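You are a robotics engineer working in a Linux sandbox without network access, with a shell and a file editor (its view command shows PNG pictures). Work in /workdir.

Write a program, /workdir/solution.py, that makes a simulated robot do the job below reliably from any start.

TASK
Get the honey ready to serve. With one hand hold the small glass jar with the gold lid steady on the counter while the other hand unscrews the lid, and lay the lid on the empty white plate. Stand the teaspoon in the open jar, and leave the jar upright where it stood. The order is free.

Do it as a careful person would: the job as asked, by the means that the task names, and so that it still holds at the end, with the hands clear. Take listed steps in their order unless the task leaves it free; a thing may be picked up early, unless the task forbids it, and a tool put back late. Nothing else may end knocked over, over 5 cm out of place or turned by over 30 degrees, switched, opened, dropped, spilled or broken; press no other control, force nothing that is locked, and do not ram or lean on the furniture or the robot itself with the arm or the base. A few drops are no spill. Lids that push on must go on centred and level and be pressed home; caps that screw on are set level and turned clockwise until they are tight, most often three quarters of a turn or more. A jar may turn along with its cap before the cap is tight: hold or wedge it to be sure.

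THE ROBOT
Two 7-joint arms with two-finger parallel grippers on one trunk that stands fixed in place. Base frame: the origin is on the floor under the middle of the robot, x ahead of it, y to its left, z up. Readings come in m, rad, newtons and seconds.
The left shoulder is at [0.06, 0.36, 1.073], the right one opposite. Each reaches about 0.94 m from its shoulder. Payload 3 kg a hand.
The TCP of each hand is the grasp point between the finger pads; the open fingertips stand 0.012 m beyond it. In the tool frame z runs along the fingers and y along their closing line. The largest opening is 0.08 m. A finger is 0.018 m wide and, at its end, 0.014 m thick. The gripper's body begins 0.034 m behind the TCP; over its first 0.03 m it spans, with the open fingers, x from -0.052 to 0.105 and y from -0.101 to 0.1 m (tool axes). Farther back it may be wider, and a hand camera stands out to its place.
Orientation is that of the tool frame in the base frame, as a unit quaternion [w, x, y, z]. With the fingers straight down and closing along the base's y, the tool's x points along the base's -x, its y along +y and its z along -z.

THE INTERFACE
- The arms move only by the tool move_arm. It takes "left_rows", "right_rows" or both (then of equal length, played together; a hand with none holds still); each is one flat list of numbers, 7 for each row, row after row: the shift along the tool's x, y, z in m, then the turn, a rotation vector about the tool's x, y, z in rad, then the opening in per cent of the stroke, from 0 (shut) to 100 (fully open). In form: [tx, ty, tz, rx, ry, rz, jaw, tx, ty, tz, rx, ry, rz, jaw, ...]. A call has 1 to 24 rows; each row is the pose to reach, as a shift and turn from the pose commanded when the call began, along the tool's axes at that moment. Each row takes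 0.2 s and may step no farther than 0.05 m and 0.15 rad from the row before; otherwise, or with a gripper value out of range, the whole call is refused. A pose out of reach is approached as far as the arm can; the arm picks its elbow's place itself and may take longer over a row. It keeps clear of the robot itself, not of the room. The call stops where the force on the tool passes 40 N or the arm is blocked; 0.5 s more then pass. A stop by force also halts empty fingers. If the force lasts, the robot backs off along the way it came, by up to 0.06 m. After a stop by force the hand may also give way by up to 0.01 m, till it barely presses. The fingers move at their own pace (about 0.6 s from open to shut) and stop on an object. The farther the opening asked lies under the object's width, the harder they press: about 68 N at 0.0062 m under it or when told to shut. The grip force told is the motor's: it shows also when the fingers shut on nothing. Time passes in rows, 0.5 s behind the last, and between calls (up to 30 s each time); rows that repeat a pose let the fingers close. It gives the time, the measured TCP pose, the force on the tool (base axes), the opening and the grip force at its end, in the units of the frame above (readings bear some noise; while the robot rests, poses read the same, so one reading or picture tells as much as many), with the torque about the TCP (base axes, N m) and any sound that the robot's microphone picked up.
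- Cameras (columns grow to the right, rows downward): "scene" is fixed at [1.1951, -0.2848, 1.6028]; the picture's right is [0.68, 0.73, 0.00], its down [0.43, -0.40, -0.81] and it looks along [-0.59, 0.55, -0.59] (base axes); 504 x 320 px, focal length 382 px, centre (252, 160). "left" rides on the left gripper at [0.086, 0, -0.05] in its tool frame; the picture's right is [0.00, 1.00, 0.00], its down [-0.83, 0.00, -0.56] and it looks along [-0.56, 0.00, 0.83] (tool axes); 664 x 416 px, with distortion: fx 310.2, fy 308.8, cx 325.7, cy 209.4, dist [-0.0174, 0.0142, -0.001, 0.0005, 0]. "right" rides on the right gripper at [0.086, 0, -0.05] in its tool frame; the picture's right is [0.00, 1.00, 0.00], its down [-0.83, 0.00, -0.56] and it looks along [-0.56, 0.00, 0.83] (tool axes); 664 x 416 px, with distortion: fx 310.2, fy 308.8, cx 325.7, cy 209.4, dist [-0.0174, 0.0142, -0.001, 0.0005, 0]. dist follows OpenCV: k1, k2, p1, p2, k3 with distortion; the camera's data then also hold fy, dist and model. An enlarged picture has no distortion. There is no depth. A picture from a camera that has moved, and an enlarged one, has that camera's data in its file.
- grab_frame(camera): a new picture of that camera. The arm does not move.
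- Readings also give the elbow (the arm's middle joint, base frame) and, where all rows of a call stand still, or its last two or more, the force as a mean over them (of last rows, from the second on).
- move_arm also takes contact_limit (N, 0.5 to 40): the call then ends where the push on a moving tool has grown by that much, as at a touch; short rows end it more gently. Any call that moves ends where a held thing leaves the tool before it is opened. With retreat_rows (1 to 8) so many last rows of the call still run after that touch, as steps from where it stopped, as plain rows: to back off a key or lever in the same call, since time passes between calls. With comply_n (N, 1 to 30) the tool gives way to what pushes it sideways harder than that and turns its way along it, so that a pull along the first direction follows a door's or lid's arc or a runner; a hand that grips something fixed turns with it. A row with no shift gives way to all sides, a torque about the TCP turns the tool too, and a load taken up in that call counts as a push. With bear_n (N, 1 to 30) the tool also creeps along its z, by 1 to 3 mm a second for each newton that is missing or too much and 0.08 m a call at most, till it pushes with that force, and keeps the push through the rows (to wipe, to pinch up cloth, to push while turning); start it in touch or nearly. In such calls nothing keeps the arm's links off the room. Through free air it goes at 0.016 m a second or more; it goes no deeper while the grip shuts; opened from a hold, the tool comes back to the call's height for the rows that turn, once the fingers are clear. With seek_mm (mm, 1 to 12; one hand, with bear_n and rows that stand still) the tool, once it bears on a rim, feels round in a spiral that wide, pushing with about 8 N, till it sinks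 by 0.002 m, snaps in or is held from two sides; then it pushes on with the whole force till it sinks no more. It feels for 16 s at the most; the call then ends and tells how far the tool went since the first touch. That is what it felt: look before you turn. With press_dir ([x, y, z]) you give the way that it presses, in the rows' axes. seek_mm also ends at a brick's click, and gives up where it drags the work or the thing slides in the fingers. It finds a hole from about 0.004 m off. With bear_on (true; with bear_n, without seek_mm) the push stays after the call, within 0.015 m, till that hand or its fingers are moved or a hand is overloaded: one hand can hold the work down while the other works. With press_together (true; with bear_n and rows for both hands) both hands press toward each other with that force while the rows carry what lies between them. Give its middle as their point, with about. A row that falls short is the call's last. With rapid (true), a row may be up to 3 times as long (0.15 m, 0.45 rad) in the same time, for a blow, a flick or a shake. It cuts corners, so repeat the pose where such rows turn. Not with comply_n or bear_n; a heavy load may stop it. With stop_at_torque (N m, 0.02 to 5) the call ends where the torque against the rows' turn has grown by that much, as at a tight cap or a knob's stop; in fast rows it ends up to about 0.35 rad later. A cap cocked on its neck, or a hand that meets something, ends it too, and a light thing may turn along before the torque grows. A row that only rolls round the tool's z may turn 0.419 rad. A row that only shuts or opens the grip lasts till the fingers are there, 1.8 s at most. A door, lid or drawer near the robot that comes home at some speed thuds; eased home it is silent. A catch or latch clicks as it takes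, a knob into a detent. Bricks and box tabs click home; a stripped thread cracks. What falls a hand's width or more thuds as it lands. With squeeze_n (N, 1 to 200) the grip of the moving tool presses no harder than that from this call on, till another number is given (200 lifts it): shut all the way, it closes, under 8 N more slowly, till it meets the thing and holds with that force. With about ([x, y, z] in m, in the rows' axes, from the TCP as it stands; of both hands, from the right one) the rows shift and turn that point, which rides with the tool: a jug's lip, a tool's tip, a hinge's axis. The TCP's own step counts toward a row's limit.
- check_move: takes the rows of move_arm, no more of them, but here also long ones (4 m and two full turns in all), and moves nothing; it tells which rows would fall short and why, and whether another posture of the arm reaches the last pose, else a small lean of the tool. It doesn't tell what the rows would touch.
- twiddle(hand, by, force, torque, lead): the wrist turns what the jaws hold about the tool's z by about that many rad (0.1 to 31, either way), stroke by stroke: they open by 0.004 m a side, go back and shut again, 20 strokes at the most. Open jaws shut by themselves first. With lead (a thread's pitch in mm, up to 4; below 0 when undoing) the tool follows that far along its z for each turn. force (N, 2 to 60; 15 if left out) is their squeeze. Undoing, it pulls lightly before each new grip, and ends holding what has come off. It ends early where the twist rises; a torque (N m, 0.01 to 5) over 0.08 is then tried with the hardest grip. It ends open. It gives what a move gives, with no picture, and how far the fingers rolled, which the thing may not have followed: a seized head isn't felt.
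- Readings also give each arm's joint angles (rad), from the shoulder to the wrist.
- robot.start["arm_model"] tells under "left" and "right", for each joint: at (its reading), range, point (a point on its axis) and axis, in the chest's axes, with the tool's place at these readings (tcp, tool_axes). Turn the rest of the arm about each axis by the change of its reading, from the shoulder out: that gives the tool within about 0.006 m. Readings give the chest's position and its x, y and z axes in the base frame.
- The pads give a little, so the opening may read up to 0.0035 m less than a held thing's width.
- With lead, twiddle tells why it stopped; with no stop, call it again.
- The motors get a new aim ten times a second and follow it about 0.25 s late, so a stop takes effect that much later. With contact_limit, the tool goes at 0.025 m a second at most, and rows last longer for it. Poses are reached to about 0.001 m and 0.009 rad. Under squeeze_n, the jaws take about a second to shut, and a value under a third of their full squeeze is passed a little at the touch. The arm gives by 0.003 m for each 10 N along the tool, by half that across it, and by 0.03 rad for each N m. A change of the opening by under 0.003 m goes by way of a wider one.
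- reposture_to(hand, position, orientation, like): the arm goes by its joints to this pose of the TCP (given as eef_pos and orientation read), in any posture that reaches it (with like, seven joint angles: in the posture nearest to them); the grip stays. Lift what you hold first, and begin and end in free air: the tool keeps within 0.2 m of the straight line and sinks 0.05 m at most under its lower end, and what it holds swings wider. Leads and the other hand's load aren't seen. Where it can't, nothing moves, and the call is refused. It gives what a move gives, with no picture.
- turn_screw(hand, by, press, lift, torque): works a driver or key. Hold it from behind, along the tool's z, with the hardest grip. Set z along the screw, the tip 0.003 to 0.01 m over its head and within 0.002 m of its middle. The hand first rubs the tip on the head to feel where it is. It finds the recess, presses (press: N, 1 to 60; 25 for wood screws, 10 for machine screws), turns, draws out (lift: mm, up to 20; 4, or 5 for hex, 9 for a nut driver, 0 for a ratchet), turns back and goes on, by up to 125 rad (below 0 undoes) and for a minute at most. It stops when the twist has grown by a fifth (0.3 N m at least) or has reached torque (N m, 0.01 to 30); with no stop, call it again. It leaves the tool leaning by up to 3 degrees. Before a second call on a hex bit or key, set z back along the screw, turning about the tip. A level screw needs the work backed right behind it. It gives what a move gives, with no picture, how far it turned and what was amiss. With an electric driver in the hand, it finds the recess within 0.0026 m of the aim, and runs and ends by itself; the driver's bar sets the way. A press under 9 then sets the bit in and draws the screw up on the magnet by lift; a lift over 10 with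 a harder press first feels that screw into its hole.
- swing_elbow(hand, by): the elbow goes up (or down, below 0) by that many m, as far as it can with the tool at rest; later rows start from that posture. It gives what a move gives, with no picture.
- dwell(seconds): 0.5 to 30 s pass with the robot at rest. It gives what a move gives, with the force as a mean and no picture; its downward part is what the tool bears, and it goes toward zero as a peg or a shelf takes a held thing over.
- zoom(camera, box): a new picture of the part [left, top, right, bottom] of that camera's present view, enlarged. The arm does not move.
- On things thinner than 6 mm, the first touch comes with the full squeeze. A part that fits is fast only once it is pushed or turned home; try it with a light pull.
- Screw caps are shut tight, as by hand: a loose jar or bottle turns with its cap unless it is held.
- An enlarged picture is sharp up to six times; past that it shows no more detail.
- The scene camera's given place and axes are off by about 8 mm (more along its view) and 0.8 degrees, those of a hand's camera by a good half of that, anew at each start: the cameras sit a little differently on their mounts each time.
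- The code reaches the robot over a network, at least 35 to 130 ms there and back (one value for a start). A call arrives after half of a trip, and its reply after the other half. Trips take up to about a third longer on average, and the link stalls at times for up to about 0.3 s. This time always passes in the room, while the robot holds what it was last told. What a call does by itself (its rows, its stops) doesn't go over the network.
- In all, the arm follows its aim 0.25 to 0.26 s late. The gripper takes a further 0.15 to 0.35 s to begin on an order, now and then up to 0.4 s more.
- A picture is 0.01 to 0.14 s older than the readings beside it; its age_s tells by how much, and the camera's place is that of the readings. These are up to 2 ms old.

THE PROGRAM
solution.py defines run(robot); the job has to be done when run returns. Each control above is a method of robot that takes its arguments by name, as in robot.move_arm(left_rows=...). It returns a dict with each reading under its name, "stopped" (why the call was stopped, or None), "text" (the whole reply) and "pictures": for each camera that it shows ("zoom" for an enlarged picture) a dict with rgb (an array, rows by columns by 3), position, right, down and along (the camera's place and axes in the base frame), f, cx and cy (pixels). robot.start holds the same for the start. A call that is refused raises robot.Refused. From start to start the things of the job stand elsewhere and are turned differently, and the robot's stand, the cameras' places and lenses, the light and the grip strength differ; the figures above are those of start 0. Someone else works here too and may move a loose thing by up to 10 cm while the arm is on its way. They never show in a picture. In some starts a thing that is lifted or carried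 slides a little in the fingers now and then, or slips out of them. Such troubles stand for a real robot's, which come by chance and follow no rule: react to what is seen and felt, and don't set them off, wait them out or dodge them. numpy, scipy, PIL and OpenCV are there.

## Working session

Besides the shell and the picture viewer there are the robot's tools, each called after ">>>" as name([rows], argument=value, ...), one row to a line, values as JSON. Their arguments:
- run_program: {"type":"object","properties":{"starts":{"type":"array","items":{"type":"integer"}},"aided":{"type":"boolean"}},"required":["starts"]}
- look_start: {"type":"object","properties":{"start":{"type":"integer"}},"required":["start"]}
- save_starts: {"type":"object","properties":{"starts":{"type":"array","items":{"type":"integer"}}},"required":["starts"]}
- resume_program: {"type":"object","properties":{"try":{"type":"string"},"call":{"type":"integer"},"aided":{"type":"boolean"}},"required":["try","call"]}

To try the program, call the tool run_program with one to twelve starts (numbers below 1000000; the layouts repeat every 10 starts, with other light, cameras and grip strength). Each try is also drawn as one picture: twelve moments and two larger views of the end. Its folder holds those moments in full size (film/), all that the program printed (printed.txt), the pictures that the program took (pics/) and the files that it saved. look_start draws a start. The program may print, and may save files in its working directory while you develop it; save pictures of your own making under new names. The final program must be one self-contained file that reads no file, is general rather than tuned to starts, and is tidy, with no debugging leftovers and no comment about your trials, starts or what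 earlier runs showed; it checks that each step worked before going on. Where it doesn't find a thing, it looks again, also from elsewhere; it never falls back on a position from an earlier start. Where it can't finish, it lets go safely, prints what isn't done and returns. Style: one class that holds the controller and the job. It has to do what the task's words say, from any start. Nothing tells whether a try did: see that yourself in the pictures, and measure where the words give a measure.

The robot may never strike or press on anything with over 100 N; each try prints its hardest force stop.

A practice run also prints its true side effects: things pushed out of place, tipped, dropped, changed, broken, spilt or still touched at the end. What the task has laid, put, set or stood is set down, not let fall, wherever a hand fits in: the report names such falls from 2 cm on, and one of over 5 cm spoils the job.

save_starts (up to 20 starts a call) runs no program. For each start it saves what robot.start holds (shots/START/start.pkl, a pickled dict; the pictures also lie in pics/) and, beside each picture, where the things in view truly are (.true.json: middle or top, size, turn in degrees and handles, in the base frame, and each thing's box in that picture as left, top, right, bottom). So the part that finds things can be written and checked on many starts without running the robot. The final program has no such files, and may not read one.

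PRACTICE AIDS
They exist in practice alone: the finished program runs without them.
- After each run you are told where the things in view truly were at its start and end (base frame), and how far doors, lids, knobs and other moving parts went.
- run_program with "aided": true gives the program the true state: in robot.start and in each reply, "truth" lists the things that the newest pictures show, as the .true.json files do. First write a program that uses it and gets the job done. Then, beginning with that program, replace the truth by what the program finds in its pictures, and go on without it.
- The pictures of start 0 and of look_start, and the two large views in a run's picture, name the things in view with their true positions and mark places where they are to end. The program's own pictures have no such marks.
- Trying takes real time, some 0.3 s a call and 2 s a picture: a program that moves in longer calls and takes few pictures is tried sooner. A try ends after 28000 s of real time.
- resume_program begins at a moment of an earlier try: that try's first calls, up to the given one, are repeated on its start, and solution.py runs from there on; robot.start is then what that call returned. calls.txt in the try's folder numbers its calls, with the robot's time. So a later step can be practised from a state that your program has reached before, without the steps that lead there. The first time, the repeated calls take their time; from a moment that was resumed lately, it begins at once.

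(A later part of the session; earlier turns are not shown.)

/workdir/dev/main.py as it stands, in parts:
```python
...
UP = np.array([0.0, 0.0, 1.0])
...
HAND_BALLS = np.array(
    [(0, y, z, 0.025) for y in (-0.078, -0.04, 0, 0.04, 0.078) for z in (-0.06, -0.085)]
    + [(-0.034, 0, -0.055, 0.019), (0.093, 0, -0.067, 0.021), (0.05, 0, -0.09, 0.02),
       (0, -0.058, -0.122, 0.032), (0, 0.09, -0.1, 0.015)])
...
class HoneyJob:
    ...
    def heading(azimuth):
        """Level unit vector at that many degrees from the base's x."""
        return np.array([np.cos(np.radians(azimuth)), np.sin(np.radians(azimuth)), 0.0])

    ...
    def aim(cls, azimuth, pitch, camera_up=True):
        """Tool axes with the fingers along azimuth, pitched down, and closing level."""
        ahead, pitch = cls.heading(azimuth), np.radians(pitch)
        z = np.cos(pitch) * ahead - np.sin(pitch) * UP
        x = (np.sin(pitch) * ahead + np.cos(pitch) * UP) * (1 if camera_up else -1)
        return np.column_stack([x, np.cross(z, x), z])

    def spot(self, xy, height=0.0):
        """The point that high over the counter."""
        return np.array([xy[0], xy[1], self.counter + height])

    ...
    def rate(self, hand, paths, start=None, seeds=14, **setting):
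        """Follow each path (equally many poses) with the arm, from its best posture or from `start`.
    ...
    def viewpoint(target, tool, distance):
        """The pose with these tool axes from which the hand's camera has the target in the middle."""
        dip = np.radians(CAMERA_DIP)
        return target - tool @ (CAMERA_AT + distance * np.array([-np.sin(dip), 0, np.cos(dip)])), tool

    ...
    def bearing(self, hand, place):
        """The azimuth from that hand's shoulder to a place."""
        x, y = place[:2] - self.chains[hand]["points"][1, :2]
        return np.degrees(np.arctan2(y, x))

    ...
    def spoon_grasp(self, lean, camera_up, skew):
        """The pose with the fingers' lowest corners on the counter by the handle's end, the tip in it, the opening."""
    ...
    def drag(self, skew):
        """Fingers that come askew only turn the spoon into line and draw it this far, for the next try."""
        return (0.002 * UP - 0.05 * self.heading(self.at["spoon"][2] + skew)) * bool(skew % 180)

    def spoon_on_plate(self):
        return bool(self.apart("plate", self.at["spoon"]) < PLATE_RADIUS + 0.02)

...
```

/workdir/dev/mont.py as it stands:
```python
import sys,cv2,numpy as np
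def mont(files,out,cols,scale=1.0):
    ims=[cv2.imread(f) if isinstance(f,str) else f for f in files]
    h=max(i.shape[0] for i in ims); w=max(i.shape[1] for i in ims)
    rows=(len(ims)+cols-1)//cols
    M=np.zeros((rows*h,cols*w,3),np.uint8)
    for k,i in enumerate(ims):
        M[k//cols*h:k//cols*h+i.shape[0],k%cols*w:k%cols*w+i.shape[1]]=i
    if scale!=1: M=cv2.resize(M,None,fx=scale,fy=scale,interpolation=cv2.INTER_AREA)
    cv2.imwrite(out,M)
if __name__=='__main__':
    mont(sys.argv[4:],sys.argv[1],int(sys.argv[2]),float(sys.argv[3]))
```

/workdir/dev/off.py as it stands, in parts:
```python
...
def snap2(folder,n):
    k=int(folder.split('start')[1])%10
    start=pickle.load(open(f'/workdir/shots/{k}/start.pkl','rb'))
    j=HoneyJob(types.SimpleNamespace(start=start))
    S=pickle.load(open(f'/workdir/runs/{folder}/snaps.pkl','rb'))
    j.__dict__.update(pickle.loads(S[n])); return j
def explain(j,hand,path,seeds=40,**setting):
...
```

```bash
cd /workdir && grep -n "==\|SETBACK\|find_\|held_tip\|plan_swing\|TRUTH side\|TRUTH tea" runs/069_start132/log.txt | cut -c1-200 | sed -n 1,75p; cat > dev/t71.py <<'E'
from off import *
j=snap2('069_start132',114)
print(j.at,j.things.keys(),j.spoon_on_plate(),j.front)
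way = j.spot((j.front + 0.2, 0)) - j.spot(j.at["spoon"]); way *= min(1, 0.08 / np.linalg.norm(way))
for along in (0.048,-0.04):
  hand='left'
  point = j.spot(j.at["spoon"], 0.024) + along * j.heading(j.at["spoon"][2])
  for pitch in (42,60):
    tool=j.aim(j.bearing(hand,point),pitch)
    print('draw',along,pitch)
    explain(j,hand,[(point + step, tool) for step in (0.08 * UP, 0 * UP, way / 2, way)],touching=("spoon","plate","counter"),jaw=0,other=False)
for lean,skew in ((40,-55),(40,-30),(25,-55)):
    place,tool,_,opening=j.spoon_grasp(lean,True,skew)
    print('pick',lean,skew)
    explain(j,'left',[j.viewpoint(j.spot(j.at["spoon"]), j.aim(j.at["spoon"][2] + skew, 58, True), 0.24),(place+0.06*UP,tool),(place,tool),(place+j.drag(skew),tool)],touching=("spoon","plate","counter"),jaw=opening,other=False)
E
cd dev; python t71.py
```

```text
2:[0 0s]    TRUTH side plate [1.112 0.196 0.935] 111.0 0
3:[0 0s]    TRUTH teaspoon [ 0.677 -0.071  0.932] -54.0 0
5:[0 0s] == survey [] 
6:[9 4s] == tour [] 
20:[38 40s]     find_lid 12 -> [0.8452 0.1368] score [ 0.91 -1.    0.68] err mm [ 1.2 -0.2]
21:[38 40s]     find_plate 12 -> [1.112 0.196] score 0.9 err mm [0. 0.]
22:[38 40s]     find_spoon 12 -> [  0.674  -0.068 306.   ] score 2.89 err mm [-3.  3.]
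23:[38 40s] == fetch_spoon [] 
24:[38 40s] == carry_jar [] 
25:[38 40s] == take_jar ['right', np.int64(60)] 
29:[43 70s]     find_lid 1 -> [0.8436 0.1368] score [0.93 0.63] err mm [-0.4 -0.2]
31:[46 73s]     find_lid 1 -> [0.844  0.1376] score [0.81 0.58] err mm [0.  0.6]
49:[55 110s] == locate [] ['jar']
52:[59 114s]     find_lid 1 -> [ 0.6816 -0.2402] score [0.91 0.69] err mm [-0.4 -0.2]
53:[59 114s] == fetch_spoon [] 
54:[59 114s] == pick_spoon ['left', (44, True, 0)] 
59:[65 122s]     find_spoon 1 -> [  0.674  -0.066 306.   ] score 4.14 err mm [-3.  5.]
64:[69 134s]    TRUTH teaspoon [ 0.677 -0.071  0.932] -55.0 5
67:[71 137s] == lift_spoon ['left'] 
69:[72 140s]    TRUTH teaspoon [ 0.708 -0.071  0.993] -55.0 6
70:[72 140s] == swing_plate [] 
71:[72 140s]     plan_swing 2.31 [28. 35. 32.] turned 0
73:[73 142s]    TRUTH teaspoon [ 0.748 -0.008  1.018] -87.0 54
75:[74 144s]    TRUTH teaspoon [0.795 0.076 1.053] -92.0 94
77:[75 147s]    TRUTH teaspoon [0.858 0.203 1.088] 30.0 90
79:[76 148s]    TRUTH teaspoon [0.86  0.24  1.005] 29.0 71
80:[79 149s]     find_plate 1 -> [1.112 0.196] score 0.9 err mm [0. 0.]
82:[80 152s]    TRUTH teaspoon [0.999 0.22  0.991] 29.0 72
83:[83 153s]     held_tip expected (40.5, 0.1142) found (43.4, 0.114) true centre (37.0, 0.0495) y 0.0007 score 0.66
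84:[83 153s]     plan_swing 2.59 [28. 35. 32.] turned 0
86:[84 154s]    TRUTH teaspoon [0.998 0.217 0.99 ] 26.0 73
88:[85 157s]    TRUTH teaspoon [0.999 0.216 0.979] 26.0 73
90:[86 160s]    TRUTH side plate [1.096 0.185 0.938] 86.0 3
91:[86 160s]    TRUTH teaspoon [1.014 0.231 0.973] 26.0 72
93:[87 163s]    TRUTH side plate [1.095 0.185 0.935] 86.0 0
94:[87 163s]    TRUTH teaspoon [1.015 0.231 0.994] 26.0 73
95:[90 164s]     find_plate 1 -> [1.096 0.184] score 0.89 err mm [ 1. -1.]
96:[90 164s] == swing_plate [] 
97:[90 164s]     plan_swing 1.81 [60. 15. 38.] turned -25
99:[91 166s]    TRUTH teaspoon [0.981 0.189 1.018] 16.0 82
101:[92 167s]    TRUTH teaspoon [0.924 0.158 1.036] 11.0 86
103:[93 168s]    TRUTH teaspoon [0.828 0.148 1.019] 10.0 88
105:[94 169s]    TRUTH teaspoon [0.837 0.167 1.013] 6.0 95
106:[97 170s]     find_plate 1 -> [1.096 0.184] score 0.88 err mm [ 1. -1.]
108:[98 173s]    TRUTH teaspoon [0.974 0.144 0.999] 6.0 95
109:[101 174s]     held_tip expected (43.4, 0.114) found (45.2, 0.1138) true centre (36.9, 0.049) y 0.0015 score 0.80
110:[101 174s]     plan_swing 2.65 [48. 15. 38.] turned -25
112:[102 175s]    TRUTH teaspoon [0.973 0.146 0.997] 4.0 94
114:[103 178s]    TRUTH teaspoon [0.974 0.146 0.985] 4.0 94
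116:[104 182s]    TRUTH side plate [1.093 0.189 0.935] 92.0 0
117:[104 182s]    TRUTH teaspoon [1.002 0.12  0.94 ] 41.0 7
118:[104 182s] SETBACK swing_plate the spoon has slipped out of the left hand
119:[104 182s] == recover [] 
124:[108 189s] == locate [] ['plate', 'spoon']
125:[111 190s]     find_plate 1 -> [1.092 0.188] score 0.85 err mm [-1. -1.]
126:[111 190s] == locate [] ['spoon']
128:[114 194s]     find_spoon 1 -> [ 1.0055  0.1236 34.    ] score 3.44 err mm [3.5 3.6]
129:[114 194s] == fetch_spoon [] 
130:[114 194s] == draw_spoon [] 
131:[114 194s] == carry_jar [] 
132:[114 194s] SETBACK carry_jar there is no way to carry the jar where it is wanted
133:[114 194s] SETBACK draw_spoon there is no way to carry the jar where it is wanted
134:[114 194s] SETBACK fetch_spoon there is no way to carry the jar where it is wanted
135:[114 194s] == recover [] 
136:[114 194s] == fetch_spoon [] 
137:[114 194s] == draw_spoon [] 
138:[114 194s] == carry_jar [] 
139:[114 194s] SETBACK carry_jar there is no way to carry the jar where it is wanted
140:[114 194s] SETBACK draw_spoon there is no way to carry the jar where it is wanted
141:[114 194s] SETBACK fetch_spoon there is no way to carry the jar where it is wanted
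142:[114 194s] == recover [] 
143:[114 194s] == fetch_spoon [] 
144:[114 194s] == draw_spoon [] 
145:[114 194s] == carry_jar [] 
146:[114 194s] SETBACK carry_jar there is no way to carry the jar where it is wanted
{'jar': array([ 0.6816, -0.2402]), 'plate': array([1.092, 0.188]), 'spoon': array([ 1.0055,  0.1236, 34.    ])} dict_keys(['jar', 'plate', 'spoon']) True 0.52
draw 0.048 42
0 [1.045 0.15  1.028] alive 40 {'arr': 40, 'arm': 5, 'hand': 0, 'lim': 23, 'elbow': 26, 'step': 0} best arm -9.000 hand -9.000
1 [1.045 0.15  0.948] alive 0 {'arr': 0, 'arm': 0, 'hand': 0, 'lim': 0, 'elbow': 0, 'step': 0} best arm -9.000 hand -9.000
2 [1.009 0.135 0.948] alive 0 {'arr': 0, 'arm': 0, 'hand': 0, 'lim': 0, 'elbow': 0, 'step': 0} best arm -9.000 hand -9.000
3 [0.972 0.119 0.948] alive 0 {'arr': 0, 'arm': 0, 'hand': 0, 'lim': 0, 'elbow': 0, 'step': 0} best arm -9.000 hand -9.000
end alive 0
draw 0.048 60
0 [1.045 0.15  1.028] alive 40 {'arr': 40, 'arm': 1, 'hand': 0, 'lim': 16, 'elbow': 20, 'step': 0} best arm -9.000 hand -9.000
1 [1.045 0.15  0.948] alive 0 {'arr': 0, 'arm': 0, 'hand': 0, 'lim': 0, 'elbow': 0, 'step': 0} best arm -9.000 hand -9.000
2 [1.009 0.135 0.948] alive 0 {'arr': 0, 'arm': 0, 'hand': 0, 'lim': 0, 'elbow': 0, 'step': 0} best arm -9.000 hand -9.000
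3 [0.972 0.119 0.948] alive 0 {'arr': 0, 'arm': 0, 'hand': 0, 'lim': 0, 'elbow': 0, 'step': 0} best arm -9.000 hand -9.000
end alive 0
draw -0.04 42
0 [0.972 0.101 1.028] alive 40 {'arr': 40, 'arm': 0, 'hand': 0, 'lim': 25, 'elbow': 25, 'step': 0} best arm -9.000 hand -9.000
1 [0.972 0.101 0.948] alive 0 {'arr': 0, 'arm': 0, 'hand': 0, 'lim': 0, 'elbow': 0, 'step': 0} best arm -9.000 hand -9.000
2 [0.936 0.085 0.948] alive 0 {'arr': 0, 'arm': 0, 'hand': 0, 'lim': 0, 'elbow': 0, 'step': 0} best arm -9.000 hand -9.000
3 [0.899 0.069 0.948] alive 0 {'arr': 0, 'arm': 0, 'hand': 0, 'lim': 0, 'elbow': 0, 'step': 0} best arm -9.000 hand -9.000
end alive 0
draw -0.04 60
0 [0.972 0.101 1.028] alive 40 {'arr': 40, 'arm': 0, 'hand': 0, 'lim': 21, 'elbow': 22, 'step': 0} best arm -9.000 hand -9.000
1 [0.972 0.101 0.948] alive 0 {'arr': 0, 'arm': 0, 'hand': 0, 'lim': 0, 'elbow': 0, 'step': 0} best arm -9.000 hand -9.000
2 [0.936 0.085 0.948] alive 0 {'arr': 0, 'arm': 0, 'hand': 0, 'lim': 0, 'elbow': 0, 'step': 0} best arm -9.000 hand -9.000
3 [0.899 0.069 0.948] alive 0 {'arr': 0, 'arm': 0, 'hand': 0, 'lim': 0, 'elbow': 0, 'step': 0} best arm -9.000 hand -9.000
end alive 0
pick 40 -55
0 [0.97  0.137 1.076] alive 40 {'arr': 40, 'arm': 0, 'hand': 0, 'lim': 22, 'elbow': 26, 'step': 0} best arm -9.000 hand -9.000
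1 [0.977 0.105 0.999] alive 0 {'arr': 0, 'arm': 0, 'hand': 0, 'lim': 0, 'elbow': 0, 'step': 0} best arm -9.000 hand -9.000
2 [0.977 0.105 0.939] alive 0 {'arr': 0, 'arm': 0, 'hand': 0, 'lim': 0, 'elbow': 0, 'step': 0} best arm -9.000 hand -9.000
3 [0.931 0.123 0.941] alive 0 {'arr': 0, 'arm': 0, 'hand': 0, 'lim': 0, 'elbow': 0, 'step': 0} best arm -9.000 hand -9.000
end alive 0
pick 40 -30
0 [0.968 0.121 1.076] alive 40 {'arr': 40, 'arm': 0, 'hand': 0, 'lim': 20, 'elbow': 23, 'step': 0} best arm -9.000 hand -9.000
1 [0.977 0.105 0.999] alive 0 {'arr': 0, 'arm': 0, 'hand': 0, 'lim': 0, 'elbow': 0, 'step': 0} best arm -9.000 hand -9.000
2 [0.977 0.105 0.939] alive 0 {'arr': 0, 'arm': 0, 'hand': 0, 'lim': 0, 'elbow': 0, 'step': 0} best arm -9.000 hand -9.000
3 [0.927 0.102 0.941] alive 0 {'arr': 0, 'arm': 0, 'hand': 0, 'lim': 0, 'elbow': 0, 'step': 0} best arm -9.000 hand -9.000
end alive 0
pick 25 -55
0 [0.97  0.137 1.076] alive 40 {'arr': 40, 'arm': 0, 'hand': 0, 'lim': 23, 'elbow': 25, 'step': 0} best arm -9.000 hand -9.000
1 [0.977 0.102 0.999] alive 0 {'arr': 0, 'arm': 0, 'hand': 0, 'lim': 0, 'elbow': 0, 'step': 0} best arm -9.000 hand -9.000
2 [0.977 0.102 0.939] alive 0 {'arr': 0, 'arm': 0, 'hand': 0, 'lim': 0, 'elbow': 0, 'step': 0} best arm -9.000 hand -9.000
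3 [0.931 0.119 0.941] alive 0 {'arr': 0, 'arm': 0, 'hand': 0, 'lim': 0, 'elbow': 0, 'step': 0} best arm -9.000 hand -9.000
end alive 0
```

View /workdir/runs/069_start132/film.png

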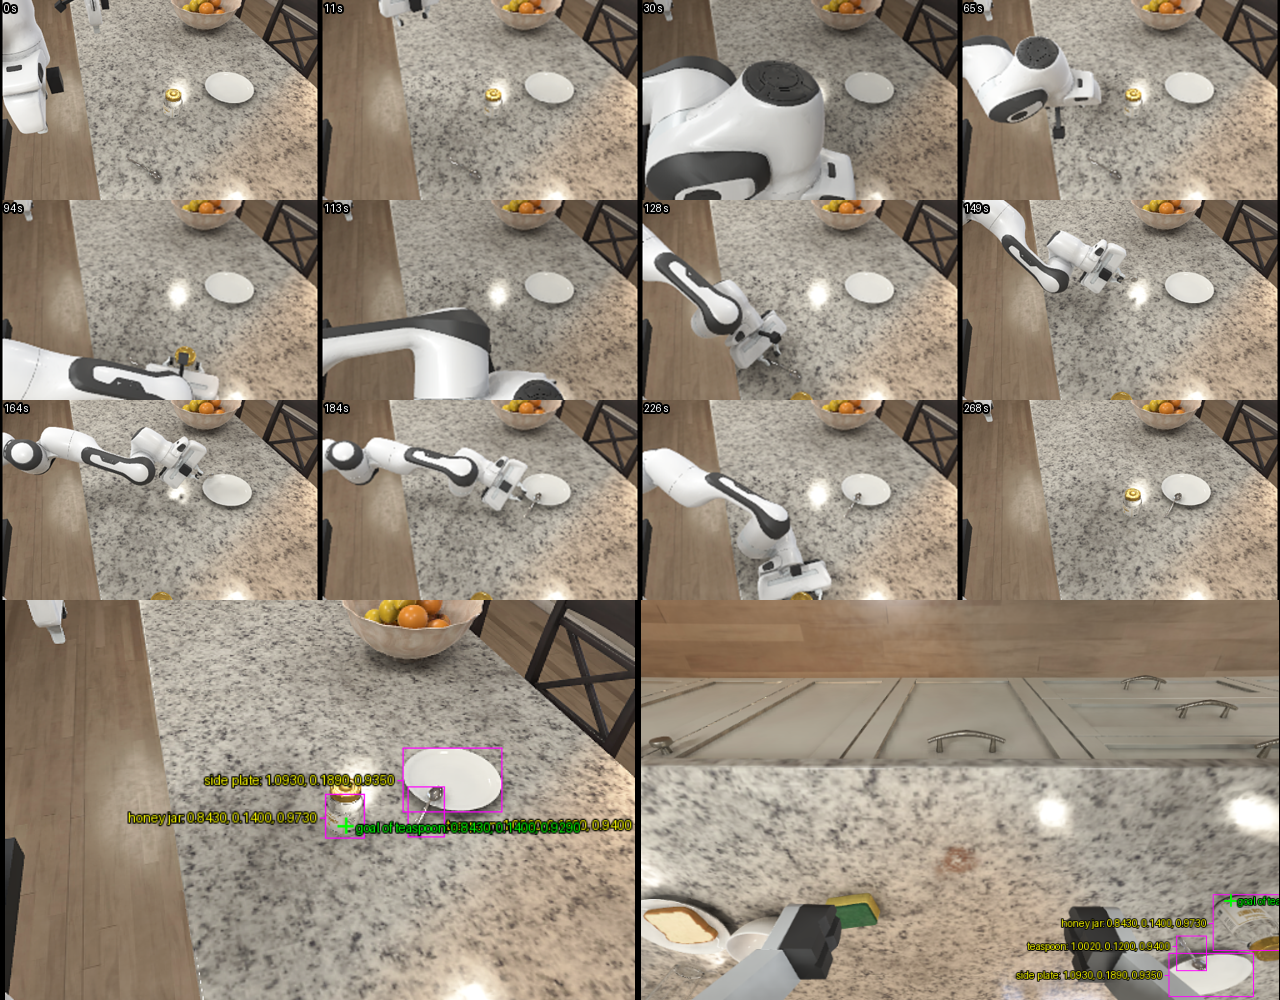

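```bash
cd /workdir && sed -n 84,118p runs/069_start132/log.txt | cut -c1-260; grep -c "== swing_plate" runs/069_start402/log.txt; grep -n "TRUTH side\|SETBACK\|plan_swing\|== [a-z_]*" runs/069_start402/log.txt | grep -v "locate\|recover" | cut -c1-160 | sed -n 1,150p
```

```text
[83 153s]     plan_swing 2.59 [28. 35. 32.] turned 0
[84 154s] move_arm left {} p [0.9582 0.2053 1.0172] F [0.0, 0.1, -1.3] T [0.03, -0.02, 0.0] w 0.0075 clr [0.077 0.004] 
[84 154s]    TRUTH teaspoon [0.998 0.217 0.99 ] 26.0 73
[85 157s] move_arm left {'contact_limit': 2.5} p [0.9585 0.2041 1.0061] F [-0.2, -0.4, 0.1] T [0.03, 0.02, 0.0] w 0.0075 clr [ 0.066 -0.008] ['stopped in row 11 (left hand): the force on the tool changed by as muc']
[85 157s]    TRUTH teaspoon [0.999 0.216 0.979] 26.0 73
[86 160s] move_arm left {'contact_limit': 6} p [0.973  0.2192 0.9966] F [-0.5, -1.3, 4.3] T [0.1, -0.35, -0.1] w 0.0075 clr [ 0.058 -0.016] 
[86 160s]    TRUTH side plate [1.096 0.185 0.938] 86.0 3
[86 160s]    TRUTH teaspoon [1.014 0.231 0.973] 26.0 72
[87 163s] move_arm left {} p [0.9743 0.2192 1.0199] F [0.8, 0.1, -0.2] T [-0.02, -0.01, 0.0] w 0.0068 clr [0.085 0.005] 
[87 163s]    TRUTH side plate [1.095 0.185 0.935] 86.0 0
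[87 163s]    TRUTH teaspoon [1.015 0.231 0.994] 26.0 73
[90 164s]     find_plate 1 -> [1.096 0.184] score 0.89 err mm [ 1. -1.]
[90 164s] == swing_plate [] 
[90 164s]     plan_swing 1.81 [60. 15. 38.] turned -25
[91 166s] reposture_to left {} p [0.9379 0.1851 1.0429] F [0.4, 0.1, -1.2] T [0.03, 0.05, 0.03] w 0.0068 clr [0.09 0.03] 
[91 166s]    TRUTH teaspoon [0.981 0.189 1.018] 16.0 82
[92 167s] reposture_to left {} p [0.8801 0.1572 1.0594] F [-0.4, 0.0, 0.1] T [0.03, 0.04, -0.02] w 0.0073 clr [0.099 0.057] 
[92 167s]    TRUTH teaspoon [0.924 0.158 1.036] 11.0 86
[93 168s] reposture_to left {} p [0.7854 0.1477 1.044 ] F [-0.5, -0.3, -0.8] T [0.02, 0.01, 0.0] w 0.0073 clr [0.093 0.048] 
[93 168s]    TRUTH teaspoon [0.828 0.148 1.019] 10.0 88
[94 169s] reposture_to left {} p [0.796  0.1705 1.0405] F [0.3, 0.2, -0.1] T [-0.03, -0.01, -0.05] w 0.0073 clr [0.093 0.04 ] 
[94 169s]    TRUTH teaspoon [0.837 0.167 1.013] 6.0 95
[97 170s]     find_plate 1 -> [1.096 0.184] score 0.88 err mm [ 1. -1.]
[98 173s] move_arm left {} p [0.9336 0.1477 1.0264] F [0.5, 0.1, -0.6] T [-0.01, 0.01, -0.02] w 0.0073 clr [0.078 0.006] 
[98 173s]    TRUTH teaspoon [0.974 0.144 0.999] 6.0 95
[101 174s]     held_tip expected (43.4, 0.114) found (45.2, 0.1138) true centre (36.9, 0.049) y 0.0015 score 0.80
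[101 174s]     plan_swing 2.65 [48. 15. 38.] turned -25
[102 175s] move_arm left {} p [0.932  0.1508 1.0249] F [0.3, -0.3, -0.4] T [0.03, 0.07, -0.01] w 0.0073 clr [0.079 0.004] 
[102 175s]    TRUTH teaspoon [0.973 0.146 0.997] 4.0 94
[103 178s] move_arm left {'contact_limit': 2.5} p [0.9331 0.1512 1.0131] F [0.3, 0.3, 1.7] T [0.0, -0.13, 0.02] w 0.0073 clr [ 0.069 -0.007] ['stopped in row 11 (left hand): the force on the tool changed by as muc']
[103 178s]    TRUTH teaspoon [0.974 0.146 0.985] 4.0 94
[104 182s] move_arm left {'contact_limit': 6} p [0.9514 0.128  1.0013] F [-0.4, 0.7, -0.8] T [-0.03, 0.02, -0.02] w 0.0 clr [ 0.055 -0.016] ['stopped in row 16 (left hand): the held thing left the tool; the comma']
[104 182s]    TRUTH side plate [1.093 0.189 0.935] 92.0 0
[104 182s]    TRUTH teaspoon [1.002 0.12  0.94 ] 41.0 7
[104 182s] SETBACK swing_plate the spoon has slipped out of the left hand
13
2:[0 0s]    TRUTH side plate [1.112 0.196 0.935] 111.0 0
5:[0 0s] == survey [] 
6:[9 4s] == tour [] 
23:[38 40s] == fetch_spoon [] 
24:[38 40s] == carry_jar [] 
25:[38 40s] == take_jar ['right', np.int64(60)] 
53:[59 110s] == fetch_spoon [] 
54:[59 110s] == pick_spoon ['left', (44, True, 0)] 
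66:[71 136s] == lift_spoon ['left'] 
69:[72 138s] == swing_plate [] 
70:[72 138s]     plan_swing 2.25 [28. 35. 32.] turned 0
83:[83 151s]     plan_swing 2.55 [28. 35. 32.] turned 0
89:[86 158s]    TRUTH side plate [1.098 0.187 0.937] 90.0 2
92:[87 161s]    TRUTH side plate [1.097 0.186 0.935] 89.0 0
95:[90 162s] == swing_plate [] 
96:[90 162s]     plan_swing 1.63 [60. 15. 38.] turned -23
107:[100 172s]     plan_swing 2.63 [48. 15. 38.] turned -23
113:[103 180s]    TRUTH side plate [1.087 0.198 0.935] 109.0 0
118:[107 184s] == swing_plate [] 
119:[107 184s]     plan_swing 2.76 [34. 15. 42.] turned -4
132:[118 194s]     plan_swing 2.84 [34. 15. 42.] turned -4
138:[121 202s]    TRUTH side plate [1.074 0.211 0.939] 130.0 5
141:[122 204s]    TRUTH side plate [1.075 0.211 0.935] 130.0 0
144:[125 206s] == swing_plate [] 
145:[125 206s]     plan_swing 2.71 [54. 35. 35.] turned 19
156:[135 215s]     plan_swing 2.72 [54. 35. 35.] turned 19
161:[138 223s]    TRUTH side plate [1.049 0.202 0.935] 93.0 0
166:[142 227s] == swing_plate [] 
167:[142 227s]     plan_swing 2.56 [50. 15. 42.] turned -16
178:[152 238s]     plan_swing 2.83 [50. 15. 42.] turned -16
184:[155 246s]    TRUTH side plate [1.033 0.217 0.935] 121.0 0
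189:[159 249s] == swing_plate [] 
190:[159 249s]     plan_swing 2.85 [42. 35. 42.] turned 10
201:[169 259s]     plan_swing 2.84 [42. 35. 42.] turned 10
207:[172 267s]    TRUTH side plate [1.016 0.209 0.935] 96.0 0
209:[172 267s] SETBACK swing_plate the left hand has met something: stopped in row 12 (left hand): the force on the tool changed by as much as was asked; the co
219:[180 275s] == swing_plate [] 
220:[180 275s]     plan_swing 2.81 [42. 25. 42.] turned 10
231:[190 286s]     plan_swing 2.87 [42. 15. 42.] turned 10
237:[193 293s]    TRUTH side plate [1.011 0.204 0.935] 88.0 0
242:[197 297s] == swing_plate [] 
243:[197 297s]     plan_swing 2.8 [30. 15. 42.] turned 1
252:[206 306s]     plan_swing 2.86 [30. 15. 42.] turned 1
258:[209 313s]    TRUTH side plate [1.008 0.2   0.935] 81.0 0
263:[213 317s] == swing_plate [] 
264:[213 317s]     plan_swing 2.74 [34. 15. 42.] turned -4
273:[222 326s]     plan_swing 2.88 [34. 15. 42.] turned -4
279:[225 334s]    TRUTH side plate [1.006 0.203 0.937] 87.0 2
282:[226 337s]    TRUTH side plate [1.006 0.203 0.935] 87.0 0
285:[229 338s] == put_away [] 
307:[244 369s] == fetch_spoon [] 
308:[244 369s] == pick_spoon ['left', (44, True, 0)] 
318:[253 388s] == lift_spoon ['left'] 
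321:[254 390s] == swing_plate [] 
322:[254 390s]     plan_swing 2.78 [30. 35. 42.] turned 1
333:[264 401s]     plan_swing 2.78 [30. 35. 42.] turned 1
339:[267 408s]    TRUTH side plate [0.993 0.193 0.935] 65.0 0
344:[271 412s] == swing_plate [] 
345:[271 412s]     plan_swing 2.58 [54. 15. 42.] turned -18
356:[281 422s]     plan_swing 2.89 [54. 15. 42.] turned -18
362:[284 430s]    TRUTH side plate [0.968 0.21  0.942] 104.0 8
365:[285 433s]    TRUTH side plate [0.968 0.212 0.935] 104.0 0
368:[288 434s] == swing_plate [] 
369:[288 434s]     plan_swing 2.83 [57. 25. 38.] turned 21
378:[297 443s]     plan_swing 2.89 [57. 15. 42.] turned 21
384:[300 451s]    TRUTH side plate [0.938 0.201 0.937] 61.0 2
387:[301 454s]    TRUTH side plate [0.938 0.201 0.935] 61.0 0
390:[304 455s] == swing_plate [] 
391:[304 455s]     plan_swing 2.73 [33. 15. 42.] turned -20
402:[314 466s]     plan_swing 2.91 [33. 15. 42.] turned -20
408:[317 473s]    TRUTH side plate [0.926 0.215 0.941] 85.0 8
411:[318 476s]    TRUTH side plate [0.927 0.216 0.935] 84.0 0
414:[321 477s] == put_away [] 
440:[338 514s] == open_jar [] 
441:[338 514s] == take_jar ['right', np.int64(120)] 
454:[353 540s] == unscrew ['left', np.float64(300.0), np.float64(335.0)] 
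520:[401 635s] == lay_lid [] 
537:[412 653s] == release_jar [] 
547:[421 664s] == push_plate_back [] 
556:[430 682s]    TRUTH side plate [1.002 0.208 0.935] 83.0 0
559:[431 687s]    TRUTH side plate [1.089 0.199 0.935] 84.0 0
570:[441 699s] == fetch_spoon [] 
571:[441 699s] == pick_spoon ['left', (25, True, 0)] 
581:[451 721s] == lift_spoon ['left'] 
584:[452 723s] == stand_spoon [] 
591:[455 728s] == post_watcher ['right', np.int64(-75)] 
594:[457 732s] == aim_spoon ['left', np.int64(-75)] 
613:[470 753s] == found_at_jar ['spoon'] 
620:[477 761s] == return_jar [] 
621:[477 761s] == carry_jar [] 
624:[479 766s] == take_jar ['left', np.int64(-90)] 
651:[499 816s] == inspect [] 
662:[510 828s] == wind_up [] 
```

```bash
cd /workdir/dev && cat > t72.py <<'E'
from off import *
j=snap2('069_start132',114)
hand='left'; sh=j.chains[hand]['points'][1]; print(sh)
b=j.bearing(hand,j.at['spoon'])
for h in (0.015,0.024):
  for pitch in (30,34,37,40,42,46,55,60):
    rs=np.arange(0.86,0.96,0.002)
    paths=[[(j.spot(sh[:2]+r*j.heading(b)[:2],h),j.aim(b,pitch))] for r in rs]
    s,q=j.rate(hand,paths,touching=('spoon','plate','counter'),jaw=0,other=False,seeds=20)
    t=j.aim(b,pitch)
    low=min(h+HAND_BALLS[:,:3]@t[2]-HAND_BALLS[:,3])
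    print(h,pitch,rs[s>0].max(initial=0).round(3),'body low %.3f'%low, 'tip low %.3f'%(h+t[2]@[-0.009,0,0.012]))
for a in (-0.07,-0.06,-0.05):
    p=j.at['spoon'][:2]+a*j.heading(j.at['spoon'][2])[:2]; print(a,np.linalg.norm(p-sh[:2]), np.linalg.norm(np.array([1.002,0.12])+a*j.heading(41)[:2]-sh[:2]))
E
python t72.py
```

```text
[0.0603 0.3599 1.0732]
0.015 30 0.886 body low -0.006 tip low 0.001
0.015 34 0.86 body low -0.001 tip low 0.001
0.015 37 0.93 body low 0.002 tip low 0.001
0.015 40 0.93 body low 0.005 tip low 0.000
0.015 42 0.928 body low 0.008 tip low 0.000
0.015 46 0.924 body low 0.012 tip low 0.000
0.015 55 0.908 body low 0.022 tip low 0.000
0.015 60 0.898 body low 0.027 tip low 0.000
0.024 30 0.882 body low 0.003 tip low 0.010
0.024 34 0.93 body low 0.008 tip low 0.010
0.024 37 0.932 body low 0.011 tip low 0.010
0.024 40 0.93 body low 0.014 tip low 0.009
0.024 42 0.928 body low 0.017 tip low 0.009
0.024 46 0.924 body low 0.021 tip low 0.009
0.024 55 0.908 body low 0.031 tip low 0.009
0.024 60 0.898 body low 0.036 tip low 0.009
-0.07 0.9289340152526955 0.9337177382900799
-0.06 0.9352264618149913 0.9389333436947979
-0.05 0.9415830632846363 0.9442260497392795
```

```bash
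cd /workdir && sed -n 52,125p runs/069_start401/log.txt | cut -c1-220; grep -h -A5 "== unscrew" runs/06[89]*/log.txt | grep -A1 "squeeze_n" | grep -v "squeeze_n\|^--" | cut -c1-140
```

```text
[58 99s] reposture_to left {} p [0.6581 0.1268 1.1547] F [-0.2, -0.4, 0.3] T [0.04, -0.01, 0.0] w 0.0799 clr [0.228 0.173] 
[60 100s]     find_lid 1 -> [0.6601 0.079 ] score [0.92 0.77] err mm [-0.9  0. ]
[60 100s] == open_jar [] 
[61 102s] reposture_to left {} p [0.5612 0.2815 1.2245] F [-0.7, 0.0, -0.3] T [-0.02, 0.01, -0.01] w 0.0799 clr [0.242 0.246] 
[62 104s] reposture_to left {} p [0.4194 0.4206 1.2642] F [-0.3, 0.7, -0.1] T [-0.01, -0.03, -0.01] w 0.0799 clr [0.233 0.293] 
[62 104s] == take_jar ['right', np.int64(90)] 
[63 107s] reposture_to right {} p [ 0.5678 -0.1821  1.1834] F [0.3, -0.9, 0.3] T [-0.01, -0.04, -0.01] w 0.0799 clr [0.24  0.213] 
[64 108s] reposture_to right {} p [0.66   0.0003 1.0841] F [0.2, 0.8, -0.4] T [-0.03, 0.0, -0.01] w 0.0799 clr [0.133 0.071] 
[66 110s]     find_lid 1 -> [0.6609 0.0778] score [0.95 0.64] err mm [-0.1 -1.2]
[67 112s] move_arm right {} p [0.6614 0.0009 0.9946] F [-1.1, 0.2, -1.2] T [0.04, -0.03, 0.0] w 0.0799 clr [0.044 0.025] 
[69 113s]     find_lid 1 -> [0.6609 0.0806] score [0.88 0.49] err mm [-0.1  1.6]
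[70 117s] move_arm right {'contact_limit': 5} p [0.66   0.0758 0.9846] F [0.4, 0.6, 0.7] T [-0.02, -0.01, 0.0] w 0.0799 clr [0.033 0.   ] 
[71 119s] move_arm right {'squeeze_n': 60} p [0.6602 0.0757 0.9847] F [-0.4, -1.0, 0.2] T [-0.01, 0.1, 0.0] w 0.0678 clr [ 0.033 -0.012] 
[71 119s]    TRUTH lid [0.66  0.078 1.018] 41.0 0
[72 121s] move_arm right {'bear_n': 10, 'bear_on': True} p [0.6603 0.0757 0.9847] F [-1.2, -2.0, 11.0] T [-0.14, 0.2, 0.01] w 0.0678 clr [ 0.033 -0.012] 
[73 123s] reposture_to left {} p [0.5658 0.2813 1.2018] F [-0.3, 0.3, -0.3] T [0.0, 0.04, 0.02] w 0.0799 clr [0.241 0.23 ] 
[74 124s] reposture_to left {} p [0.6613 0.123  1.1047] F [0.2, -0.8, 0.1] T [-0.03, -0.03, -0.04] w 0.0799 clr [0.162 0.075] 
[76 126s]     find_lid 1 -> [0.6597 0.079 ] score [0.93 0.76] err mm [-0.3  0. ]
[77 128s] move_arm left {} p [0.6605 0.0784 1.0428] F [0.6, 0.0, 0.0] T [0.04, 0.01, -0.05] w 0.0799 clr [0.091 0.012] 
[78 129s] move_arm left {'contact_limit': 4} p [0.6585 0.0795 1.0239] F [-0.8, -0.6, -0.6] T [0.01, 0.01, 0.0] w 0.0799 clr [ 0.083 -0.   ] 
[78 129s] == unscrew ['left', np.float64(235.0), np.float64(305.0)] 
[79 131s] move_arm left {} p [0.6597 0.0798 1.0226] F [-0.2, 1.0, -0.4] T [0.0, -0.03, 0.01] w 0.0799 clr [0.078 0.001] 
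[80 133s] move_arm left {'squeeze_n': 60} p [0.6599 0.0796 1.023 ] F [1.0, -0.3, 2.1] T [0.04, 0.05, -0.02] w 0.0584 clr [ 0.079 -0.011] 
[81 134s] move_arm left {} p [0.6593 0.081  1.0229] F [-1.9, 1.3, 0.2] T [0.02, 0.02, 0.77] w 0.0584 clr [ 0.08  -0.011] ['stops so far: 1, the hardest at 40 N', 'stopped in row 3 (right hand): the force on the tool pass
[81 134s]    TRUTH honey jar [0.659 0.081 0.973] 44.0 0
[81 134s]    TRUTH lid [0.659 0.081 1.018] 47.0 0
[81 134s] SETBACK unscrew the left hand has met something: stopped in row 3 (right hand): the force on the tool passed its limit at 40 N (the readings are from after the stop); the commanded pose is now the measured one
[81 134s] SETBACK open_jar the left hand has met something: stopped in row 3 (right hand): the force on the tool passed its limit at 40 N (the readings are from after the stop); the commanded pose is now the measured one
[81 134s] == recover [] 
[82 137s] move_arm left {'squeeze_n': 200} p [0.6597 0.0805 1.0229] F [-0.1, -0.7, 0.2] T [0.02, 0.02, -0.01] w 0.0766 clr [ 0.079 -0.001] ['stops so far: 1, the hardest at 40 N']
[83 139s] move_arm left {} p [0.6801 0.1184 1.0833] F [-0.1, 0.5, -0.1] T [-0.02, 0.02, 0.0] w 0.0766 clr [0.146 0.055] ['stops so far: 1, the hardest at 40 N']
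[84 140s] move_arm left {} p [0.6802 0.1183 1.1057] F [0.3, 0.3, -0.6] T [0.04, -0.02, -0.03] w 0.0766 clr [0.158 0.062] ['stops so far: 1, the hardest at 40 N']
[85 141s] move_arm left {'squeeze_n': 200} p [0.6802 0.1183 1.1058] F [0.2, -0.3, 0.5] T [-0.01, 0.0, -0.03] w 0.0802 clr [0.158 0.062] ['stops so far: 1, the hardest at 40 N']
[86 142s] move_arm right {'contact_limit': 2.5} p [0.6598 0.0765 0.9844] F [1.2, 0.1, 0.3] T [0.0, 0.02, 0.03] w 0.0673 clr [ 0.035 -0.012] ['stops so far: 1, the hardest at 40 N', 'stopped in row 3 (right hand): the for
[87 144s] move_arm right {'squeeze_n': 200} p [0.6598 0.0765 0.9844] F [0.1, 0.0, -0.1] T [0.02, 0.01, 0.01] w 0.0802 clr [0.035 0.001] ['stops so far: 1, the hardest at 40 N']
[88 146s] move_arm right {} p [0.662  0.0022 0.9954] F [0.1, -0.9, -0.4] T [-0.02, -0.01, 0.0] w 0.0802 clr [0.046 0.026] ['stops so far: 1, the hardest at 40 N']
[89 148s] move_arm right {} p [0.6621 0.0023 1.0831] F [0.8, -0.5, -1.1] T [-0.01, 0.0, -0.03] w 0.0802 clr [0.134 0.071] ['stops so far: 1, the hardest at 40 N']
[89 148s] == locate [] ['jar', 'plate']
[90 150s] reposture_to right {} p [ 0.5716 -0.1844  1.1821] F [-0.5, 0.0, 0.1] T [0.03, -0.01, 0.01] w 0.0802 clr [0.239 0.212] ['stops so far: 1, the hardest at 40 N']
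[91 151s] reposture_to right {} p [ 0.4201 -0.4203  1.2639] F [-0.9, -0.7, 0.1] T [-0.03, 0.0, -0.03] w 0.0802 clr [0.233 0.235] ['stops so far: 1, the hardest at 40 N']
[92 152s] reposture_to left {} p [0.6811 0.114  1.155 ] F [0.2, -0.4, 0.1] T [0.0, -0.01, -0.03] w 0.0802 clr [0.2   0.123] ['stops so far: 1, the hardest at 40 N']
[94 153s]     find_lid 1 -> [0.6586 0.0805] score [0.93 0.75] err mm [-1.4  0.5]
[94 153s] == locate [] ['plate']
[97 154s]     find_plate 1 -> [0.624 0.606] score 0.89 err mm [0. 0.]
[97 154s] == open_jar [] 
[98 157s] reposture_to left {} p [0.576  0.2953 1.2435] F [-0.5, -0.7, 0.2] T [0.02, 0.0, -0.04] w 0.0802 clr [0.239 0.264] ['stops so far: 1, the hardest at 40 N']
[99 159s] reposture_to left {} p [0.4198 0.4197 1.2642] F [0.5, -0.6, -0.1] T [0.03, 0.0, -0.01] w 0.0802 clr [0.233 0.293] ['stops so far: 1, the hardest at 40 N']
[99 159s] == take_jar ['right', np.int64(90)] 
[100 161s] reposture_to right {} p [ 0.5673 -0.1826  1.1884] F [-0.2, 0.1, -0.4] T [0.01, 0.02, 0.0] w 0.0802 clr [0.24  0.216] ['stops so far: 1, the hardest at 40 N']
[101 162s] reposture_to right {} p [0.6583 0.002  1.0847] F [0.2, 0.3, 0.6] T [-0.03, -0.05, -0.01] w 0.0802 clr [0.135 0.072] ['stops so far: 1, the hardest at 40 N']
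[103 164s]     find_lid 1 -> [0.6594 0.0793] score [0.95 0.64] err mm [-0.6 -0.7]
[104 165s] move_arm right {} p [0.6596 0.0022 0.9947] F [0.0, 0.5, 1.2] T [-0.04, 0.01, -0.01] w 0.0802 clr [0.044 0.025] ['stops so far: 1, the hardest at 40 N']
[106 166s]     find_lid 1 -> [0.6594 0.0821] score [0.89 0.48] err mm [-0.6  2.1]
[107 170s] move_arm right {'contact_limit': 5} p [0.6593 0.0775 0.9842] F [0.5, 0.4, 0.0] T [-0.01, -0.02, -0.02] w 0.0802 clr [0.032 0.001] ['stops so far: 1, the hardest at 40 N']
[108 172s] move_arm right {'squeeze_n': 60} p [0.6593 0.0774 0.9843] F [-0.5, -0.2, -0.6] T [0.02, 0.0, 0.01] w 0.0673 clr [ 0.032 -0.012] ['stops so far: 1, the hardest at 40 N']
[109 174s] move_arm right {'bear_n': 10, 'bear_on': True} p [0.6594 0.0775 0.9842] F [-1.4, -0.9, 10.3] T [-0.12, 0.11, -0.02] w 0.0673 clr [ 0.032 -0.012] ['stops so far: 1, the hardest at 40 N']
[110 177s] reposture_to left {} p [0.5638 0.2809 1.2   ] F [-0.4, -0.5, 0.0] T [0.0, 0.0, -0.01] w 0.0802 clr [0.241 0.227] ['stops so far: 1, the hardest at 40 N']
[111 178s] reposture_to left {} p [0.66   0.1254 1.1047] F [-0.4, -0.3, 0.0] T [0.02, -0.04, -0.02] w 0.0802 clr [0.165 0.076] ['stops so far: 1, the hardest at 40 N']
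[113 179s]     find_lid 1 -> [0.6586 0.0805] score [0.93 0.77] err mm [-1.4  0.5]
[114 182s] move_arm left {} p [0.6591 0.0813 1.0432] F [0.1, 0.5, 0.3] T [-0.01, 0.02, -0.02] w 0.0802 clr [0.093 0.012] ['stops so far: 1, the hardest at 40 N']
[115 184s] move_arm left {'contact_limit': 4} p [0.6578 0.0803 1.0227] F [0.7, -0.6, 0.3] T [-0.01, 0.02, 0.0] w 0.0802 clr [0.081 0.   ] ['stops so far: 1, the hardest at 40 N']
[115 184s] == unscrew ['left', np.float64(235.0), np.float64(305.0)] 
[116 186s] move_arm left {} p [0.6581 0.0789 1.0231] F [0.6, -0.4, -0.4] T [0.01, 0.0, 0.01] w 0.0802 clr [ 0.076 -0.   ] ['stops so far: 1, the hardest at 40 N']
[117 188s] move_arm left {'squeeze_n': 60} p [0.6587 0.0797 1.0233] F [0.9, -0.2, -0.8] T [0.04, -0.01, 0.0] w 0.058 clr [ 0.078 -0.01 ] ['stops so far: 1, the hardest at 40 N']
[118 192s] move_arm left {} p [0.6594 0.08   1.0241] F [4.1, -1.3, 0.0] T [-0.02, -0.08, -0.06] w 0.058 clr [ 0.077 -0.01 ] ['stops so far: 1, the hardest at 40 N']
[118 192s]    TRUTH lid [0.659 0.081 1.018] 118.0 0
[119 195s] move_arm left {'squeeze_n': 200} p [0.6593 0.0799 1.0242] F [0.8, 0.4, 0.2] T [-0.01, -0.01, -0.01] w 0.0801 clr [ 0.078 -0.   ] ['stops so far: 1, the hardest at 40 N']
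[120 198s] move_arm left {} p [0.6573 0.0804 1.0233] F [-1.1, 0.6, -0.2] T [0.01, -0.02, -0.03] w 0.0801 clr [ 0.077 -0.   ] ['stops so far: 1, the hardest at 40 N']
[121 200s] move_arm left {'squeeze_n': 60} p [0.6582 0.0806 1.024 ] F [3.8, -1.8, 0.3] T [-0.02, -0.01, -0.01] w 0.0583 clr [ 0.076 -0.011] ['stops so far: 1, the hardest at 40 N']
[122 203s] move_arm left {} p [0.6592 0.0805 1.0247] F [2.3, -0.5, -0.8] T [-0.04, 0.01, -0.03] w 0.0583 clr [ 0.079 -0.01 ] ['stops so far: 1, the hardest at 40 N']
[122 203s]    TRUTH lid [0.659 0.081 1.019] -172.0 0
[123 205s] move_arm left {'squeeze_n': 200} p [0.6582 0.0808 1.0247] F [0.0, -0.2, 1.3] T [0.0, 0.0, -0.02] w 0.0801 clr [0.08 0.  ] ['stops so far: 1, the hardest at 40 N']
[124 208s] move_arm left {} p [0.6582 0.0809 1.0246] F [0.3, 0.6, -0.4] T [-0.04, 0.01, 0.01] w 0.0801 clr [0.079 0.001] ['stops so far: 1, the hardest at 40 N']
[125 210s] move_arm left {'squeeze_n': 60} p [0.6583 0.0801 1.0248] F [-0.9, -1.6, 3.6] T [0.05, 0.03, -0.01] w 0.0579 clr [ 0.078 -0.01 ] ['stops so far: 1, the hardest at 40 N']
[58 91s] move_arm left {} p [0.5887 0.1884 1.0243] F [5.4, -0.2, -0.4] T [0.11, -0.15, 0.08] w 0.058 clr [ 0.079 -0.01 ] 
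[101 170s] move_arm left {} p [0.6614 0.0797 1.0244] F [-1.2, -0.6, 0.1] T [-0.02, -0.02, -0.01] w 0.0574 clr [ 0.082 -0.011] 
[58 96s] move_arm left {} p [0.6022 0.0021 1.0242] F [-0.9, 1.1, 2.4] T [0.01, 0.01, -0.04] w 0.058 clr [ 0.078 -0.01 ] 
[58 93s] move_arm left {} p [0.612  0.1831 1.0243] F [2.9, -0.1, 0.3] T [-0.01, 0.06, -0.02] w 0.0577 clr [ 0.079 -0.011] 
[59 89s] move_arm left {} p [ 0.5702 -0.1646  1.0237] F [0.2, -1.5, 0.7] T [-0.12, -0.09, 0.01] w 0.0577 clr [ 0.079 -0.01 ] 
[58 91s]    TRUTH lid [0.73  0.245 1.018] -15.0 0
[81 143s] move_arm left {} p [ 0.6891 -0.1175  1.0234] F [-3.1, 0.9, -1.6] T [0.02, 0.03, -0.01] w 0.0581 clr [ 0.083 -0.01 ] 
[58 89s] move_arm left {} p [0.616  0.0012 1.0241] F [-2.5, 1.5, 0.7] T [0.12, 0.14, -0.02] w 0.0583 clr [ 0.079 -0.011] 
[58 90s] move_arm left {} p [ 0.5756 -0.0258  1.0241] F [1.3, 0.0, -2.6] T [0.01, -0.41, 0.01] w 0.0584 clr [ 0.079 -0.01 ] 
[81 146s] move_arm left {} p [ 0.6775 -0.1187  1.0237] F [3.3, -4.7, -1.8] T [-0.13, -0.14, -0.06] w 0.0577 clr [ 0.082 -0.011] 
[57 92s] move_arm left {} p [0.5897 0.1883 1.0219] F [-1.3, -1.4, 0.0] T [-0.02, 0.05, 0.0] w 0.0575 clr [ 0.077 -0.011] 
[81 134s] move_arm left {} p [0.6593 0.081  1.0229] F [-1.9, 1.3, 0.2] T [0.02, 0.02, 0.77] w 0.0584 clr [ 0.08  -0.011] ['stops so far: 1, 
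[118 192s] move_arm left {} p [0.6594 0.08   1.0241] F [4.1, -1.3, 0.0] T [-0.02, -0.08, -0.06] w 0.058 clr [ 0.077 -0.01 ] ['stops so far: 
[356 545s] move_arm left {} p [ 0.6821 -0.2398  1.0242] F [0.9, 2.9, -1.1] T [-0.15, -0.19, -0.04] w 0.0583 clr [ 0.077 -0.01 ] 
[58 95s] move_arm left {} p [0.6034 0.0008 1.023 ] F [0.0, -0.5, 0.5] T [0.04, 0.02, -0.02] w 0.0582 clr [ 0.078 -0.01 ] 
[58 92s] move_arm left {} p [ 0.5766 -0.0276  1.0242] F [-3.7, -3.9, 0.2] T [-0.09, 0.17, -0.03] w 0.0581 clr [ 0.081 -0.01 ] 
[58 95s] move_arm left {} p [0.6107 0.1844 1.0232] F [-1.2, -1.3, 0.4] T [-0.02, 0.03, 0.0] w 0.0579 clr [ 0.08  -0.011] 
[58 92s] move_arm left {} p [ 0.5692 -0.1652  1.0245] F [-2.3, -2.5, 0.4] T [-0.04, 0.13, -0.04] w 0.0584 clr [ 0.035 -0.011] 
[58 92s] move_arm left {} p [0.6158 0.0001 1.0245] F [-1.9, 3.5, -0.2] T [0.29, -0.13, -0.06] w 0.0582 clr [ 0.082 -0.01 ] 
[58 92s] move_arm left {} p [0.7307 0.2444 1.0252] F [1.9, 2.2, 2.7] T [0.0, -0.02, 0.0] w 0.0583 clr [ 0.081 -0.009] 
[81 143s] move_arm left {} p [ 0.6779 -0.1166  1.0245] F [-1.7, 2.8, 3.3] T [0.05, -0.09, -0.06] w 0.0581 clr [ 0.084 -0.009] 
```

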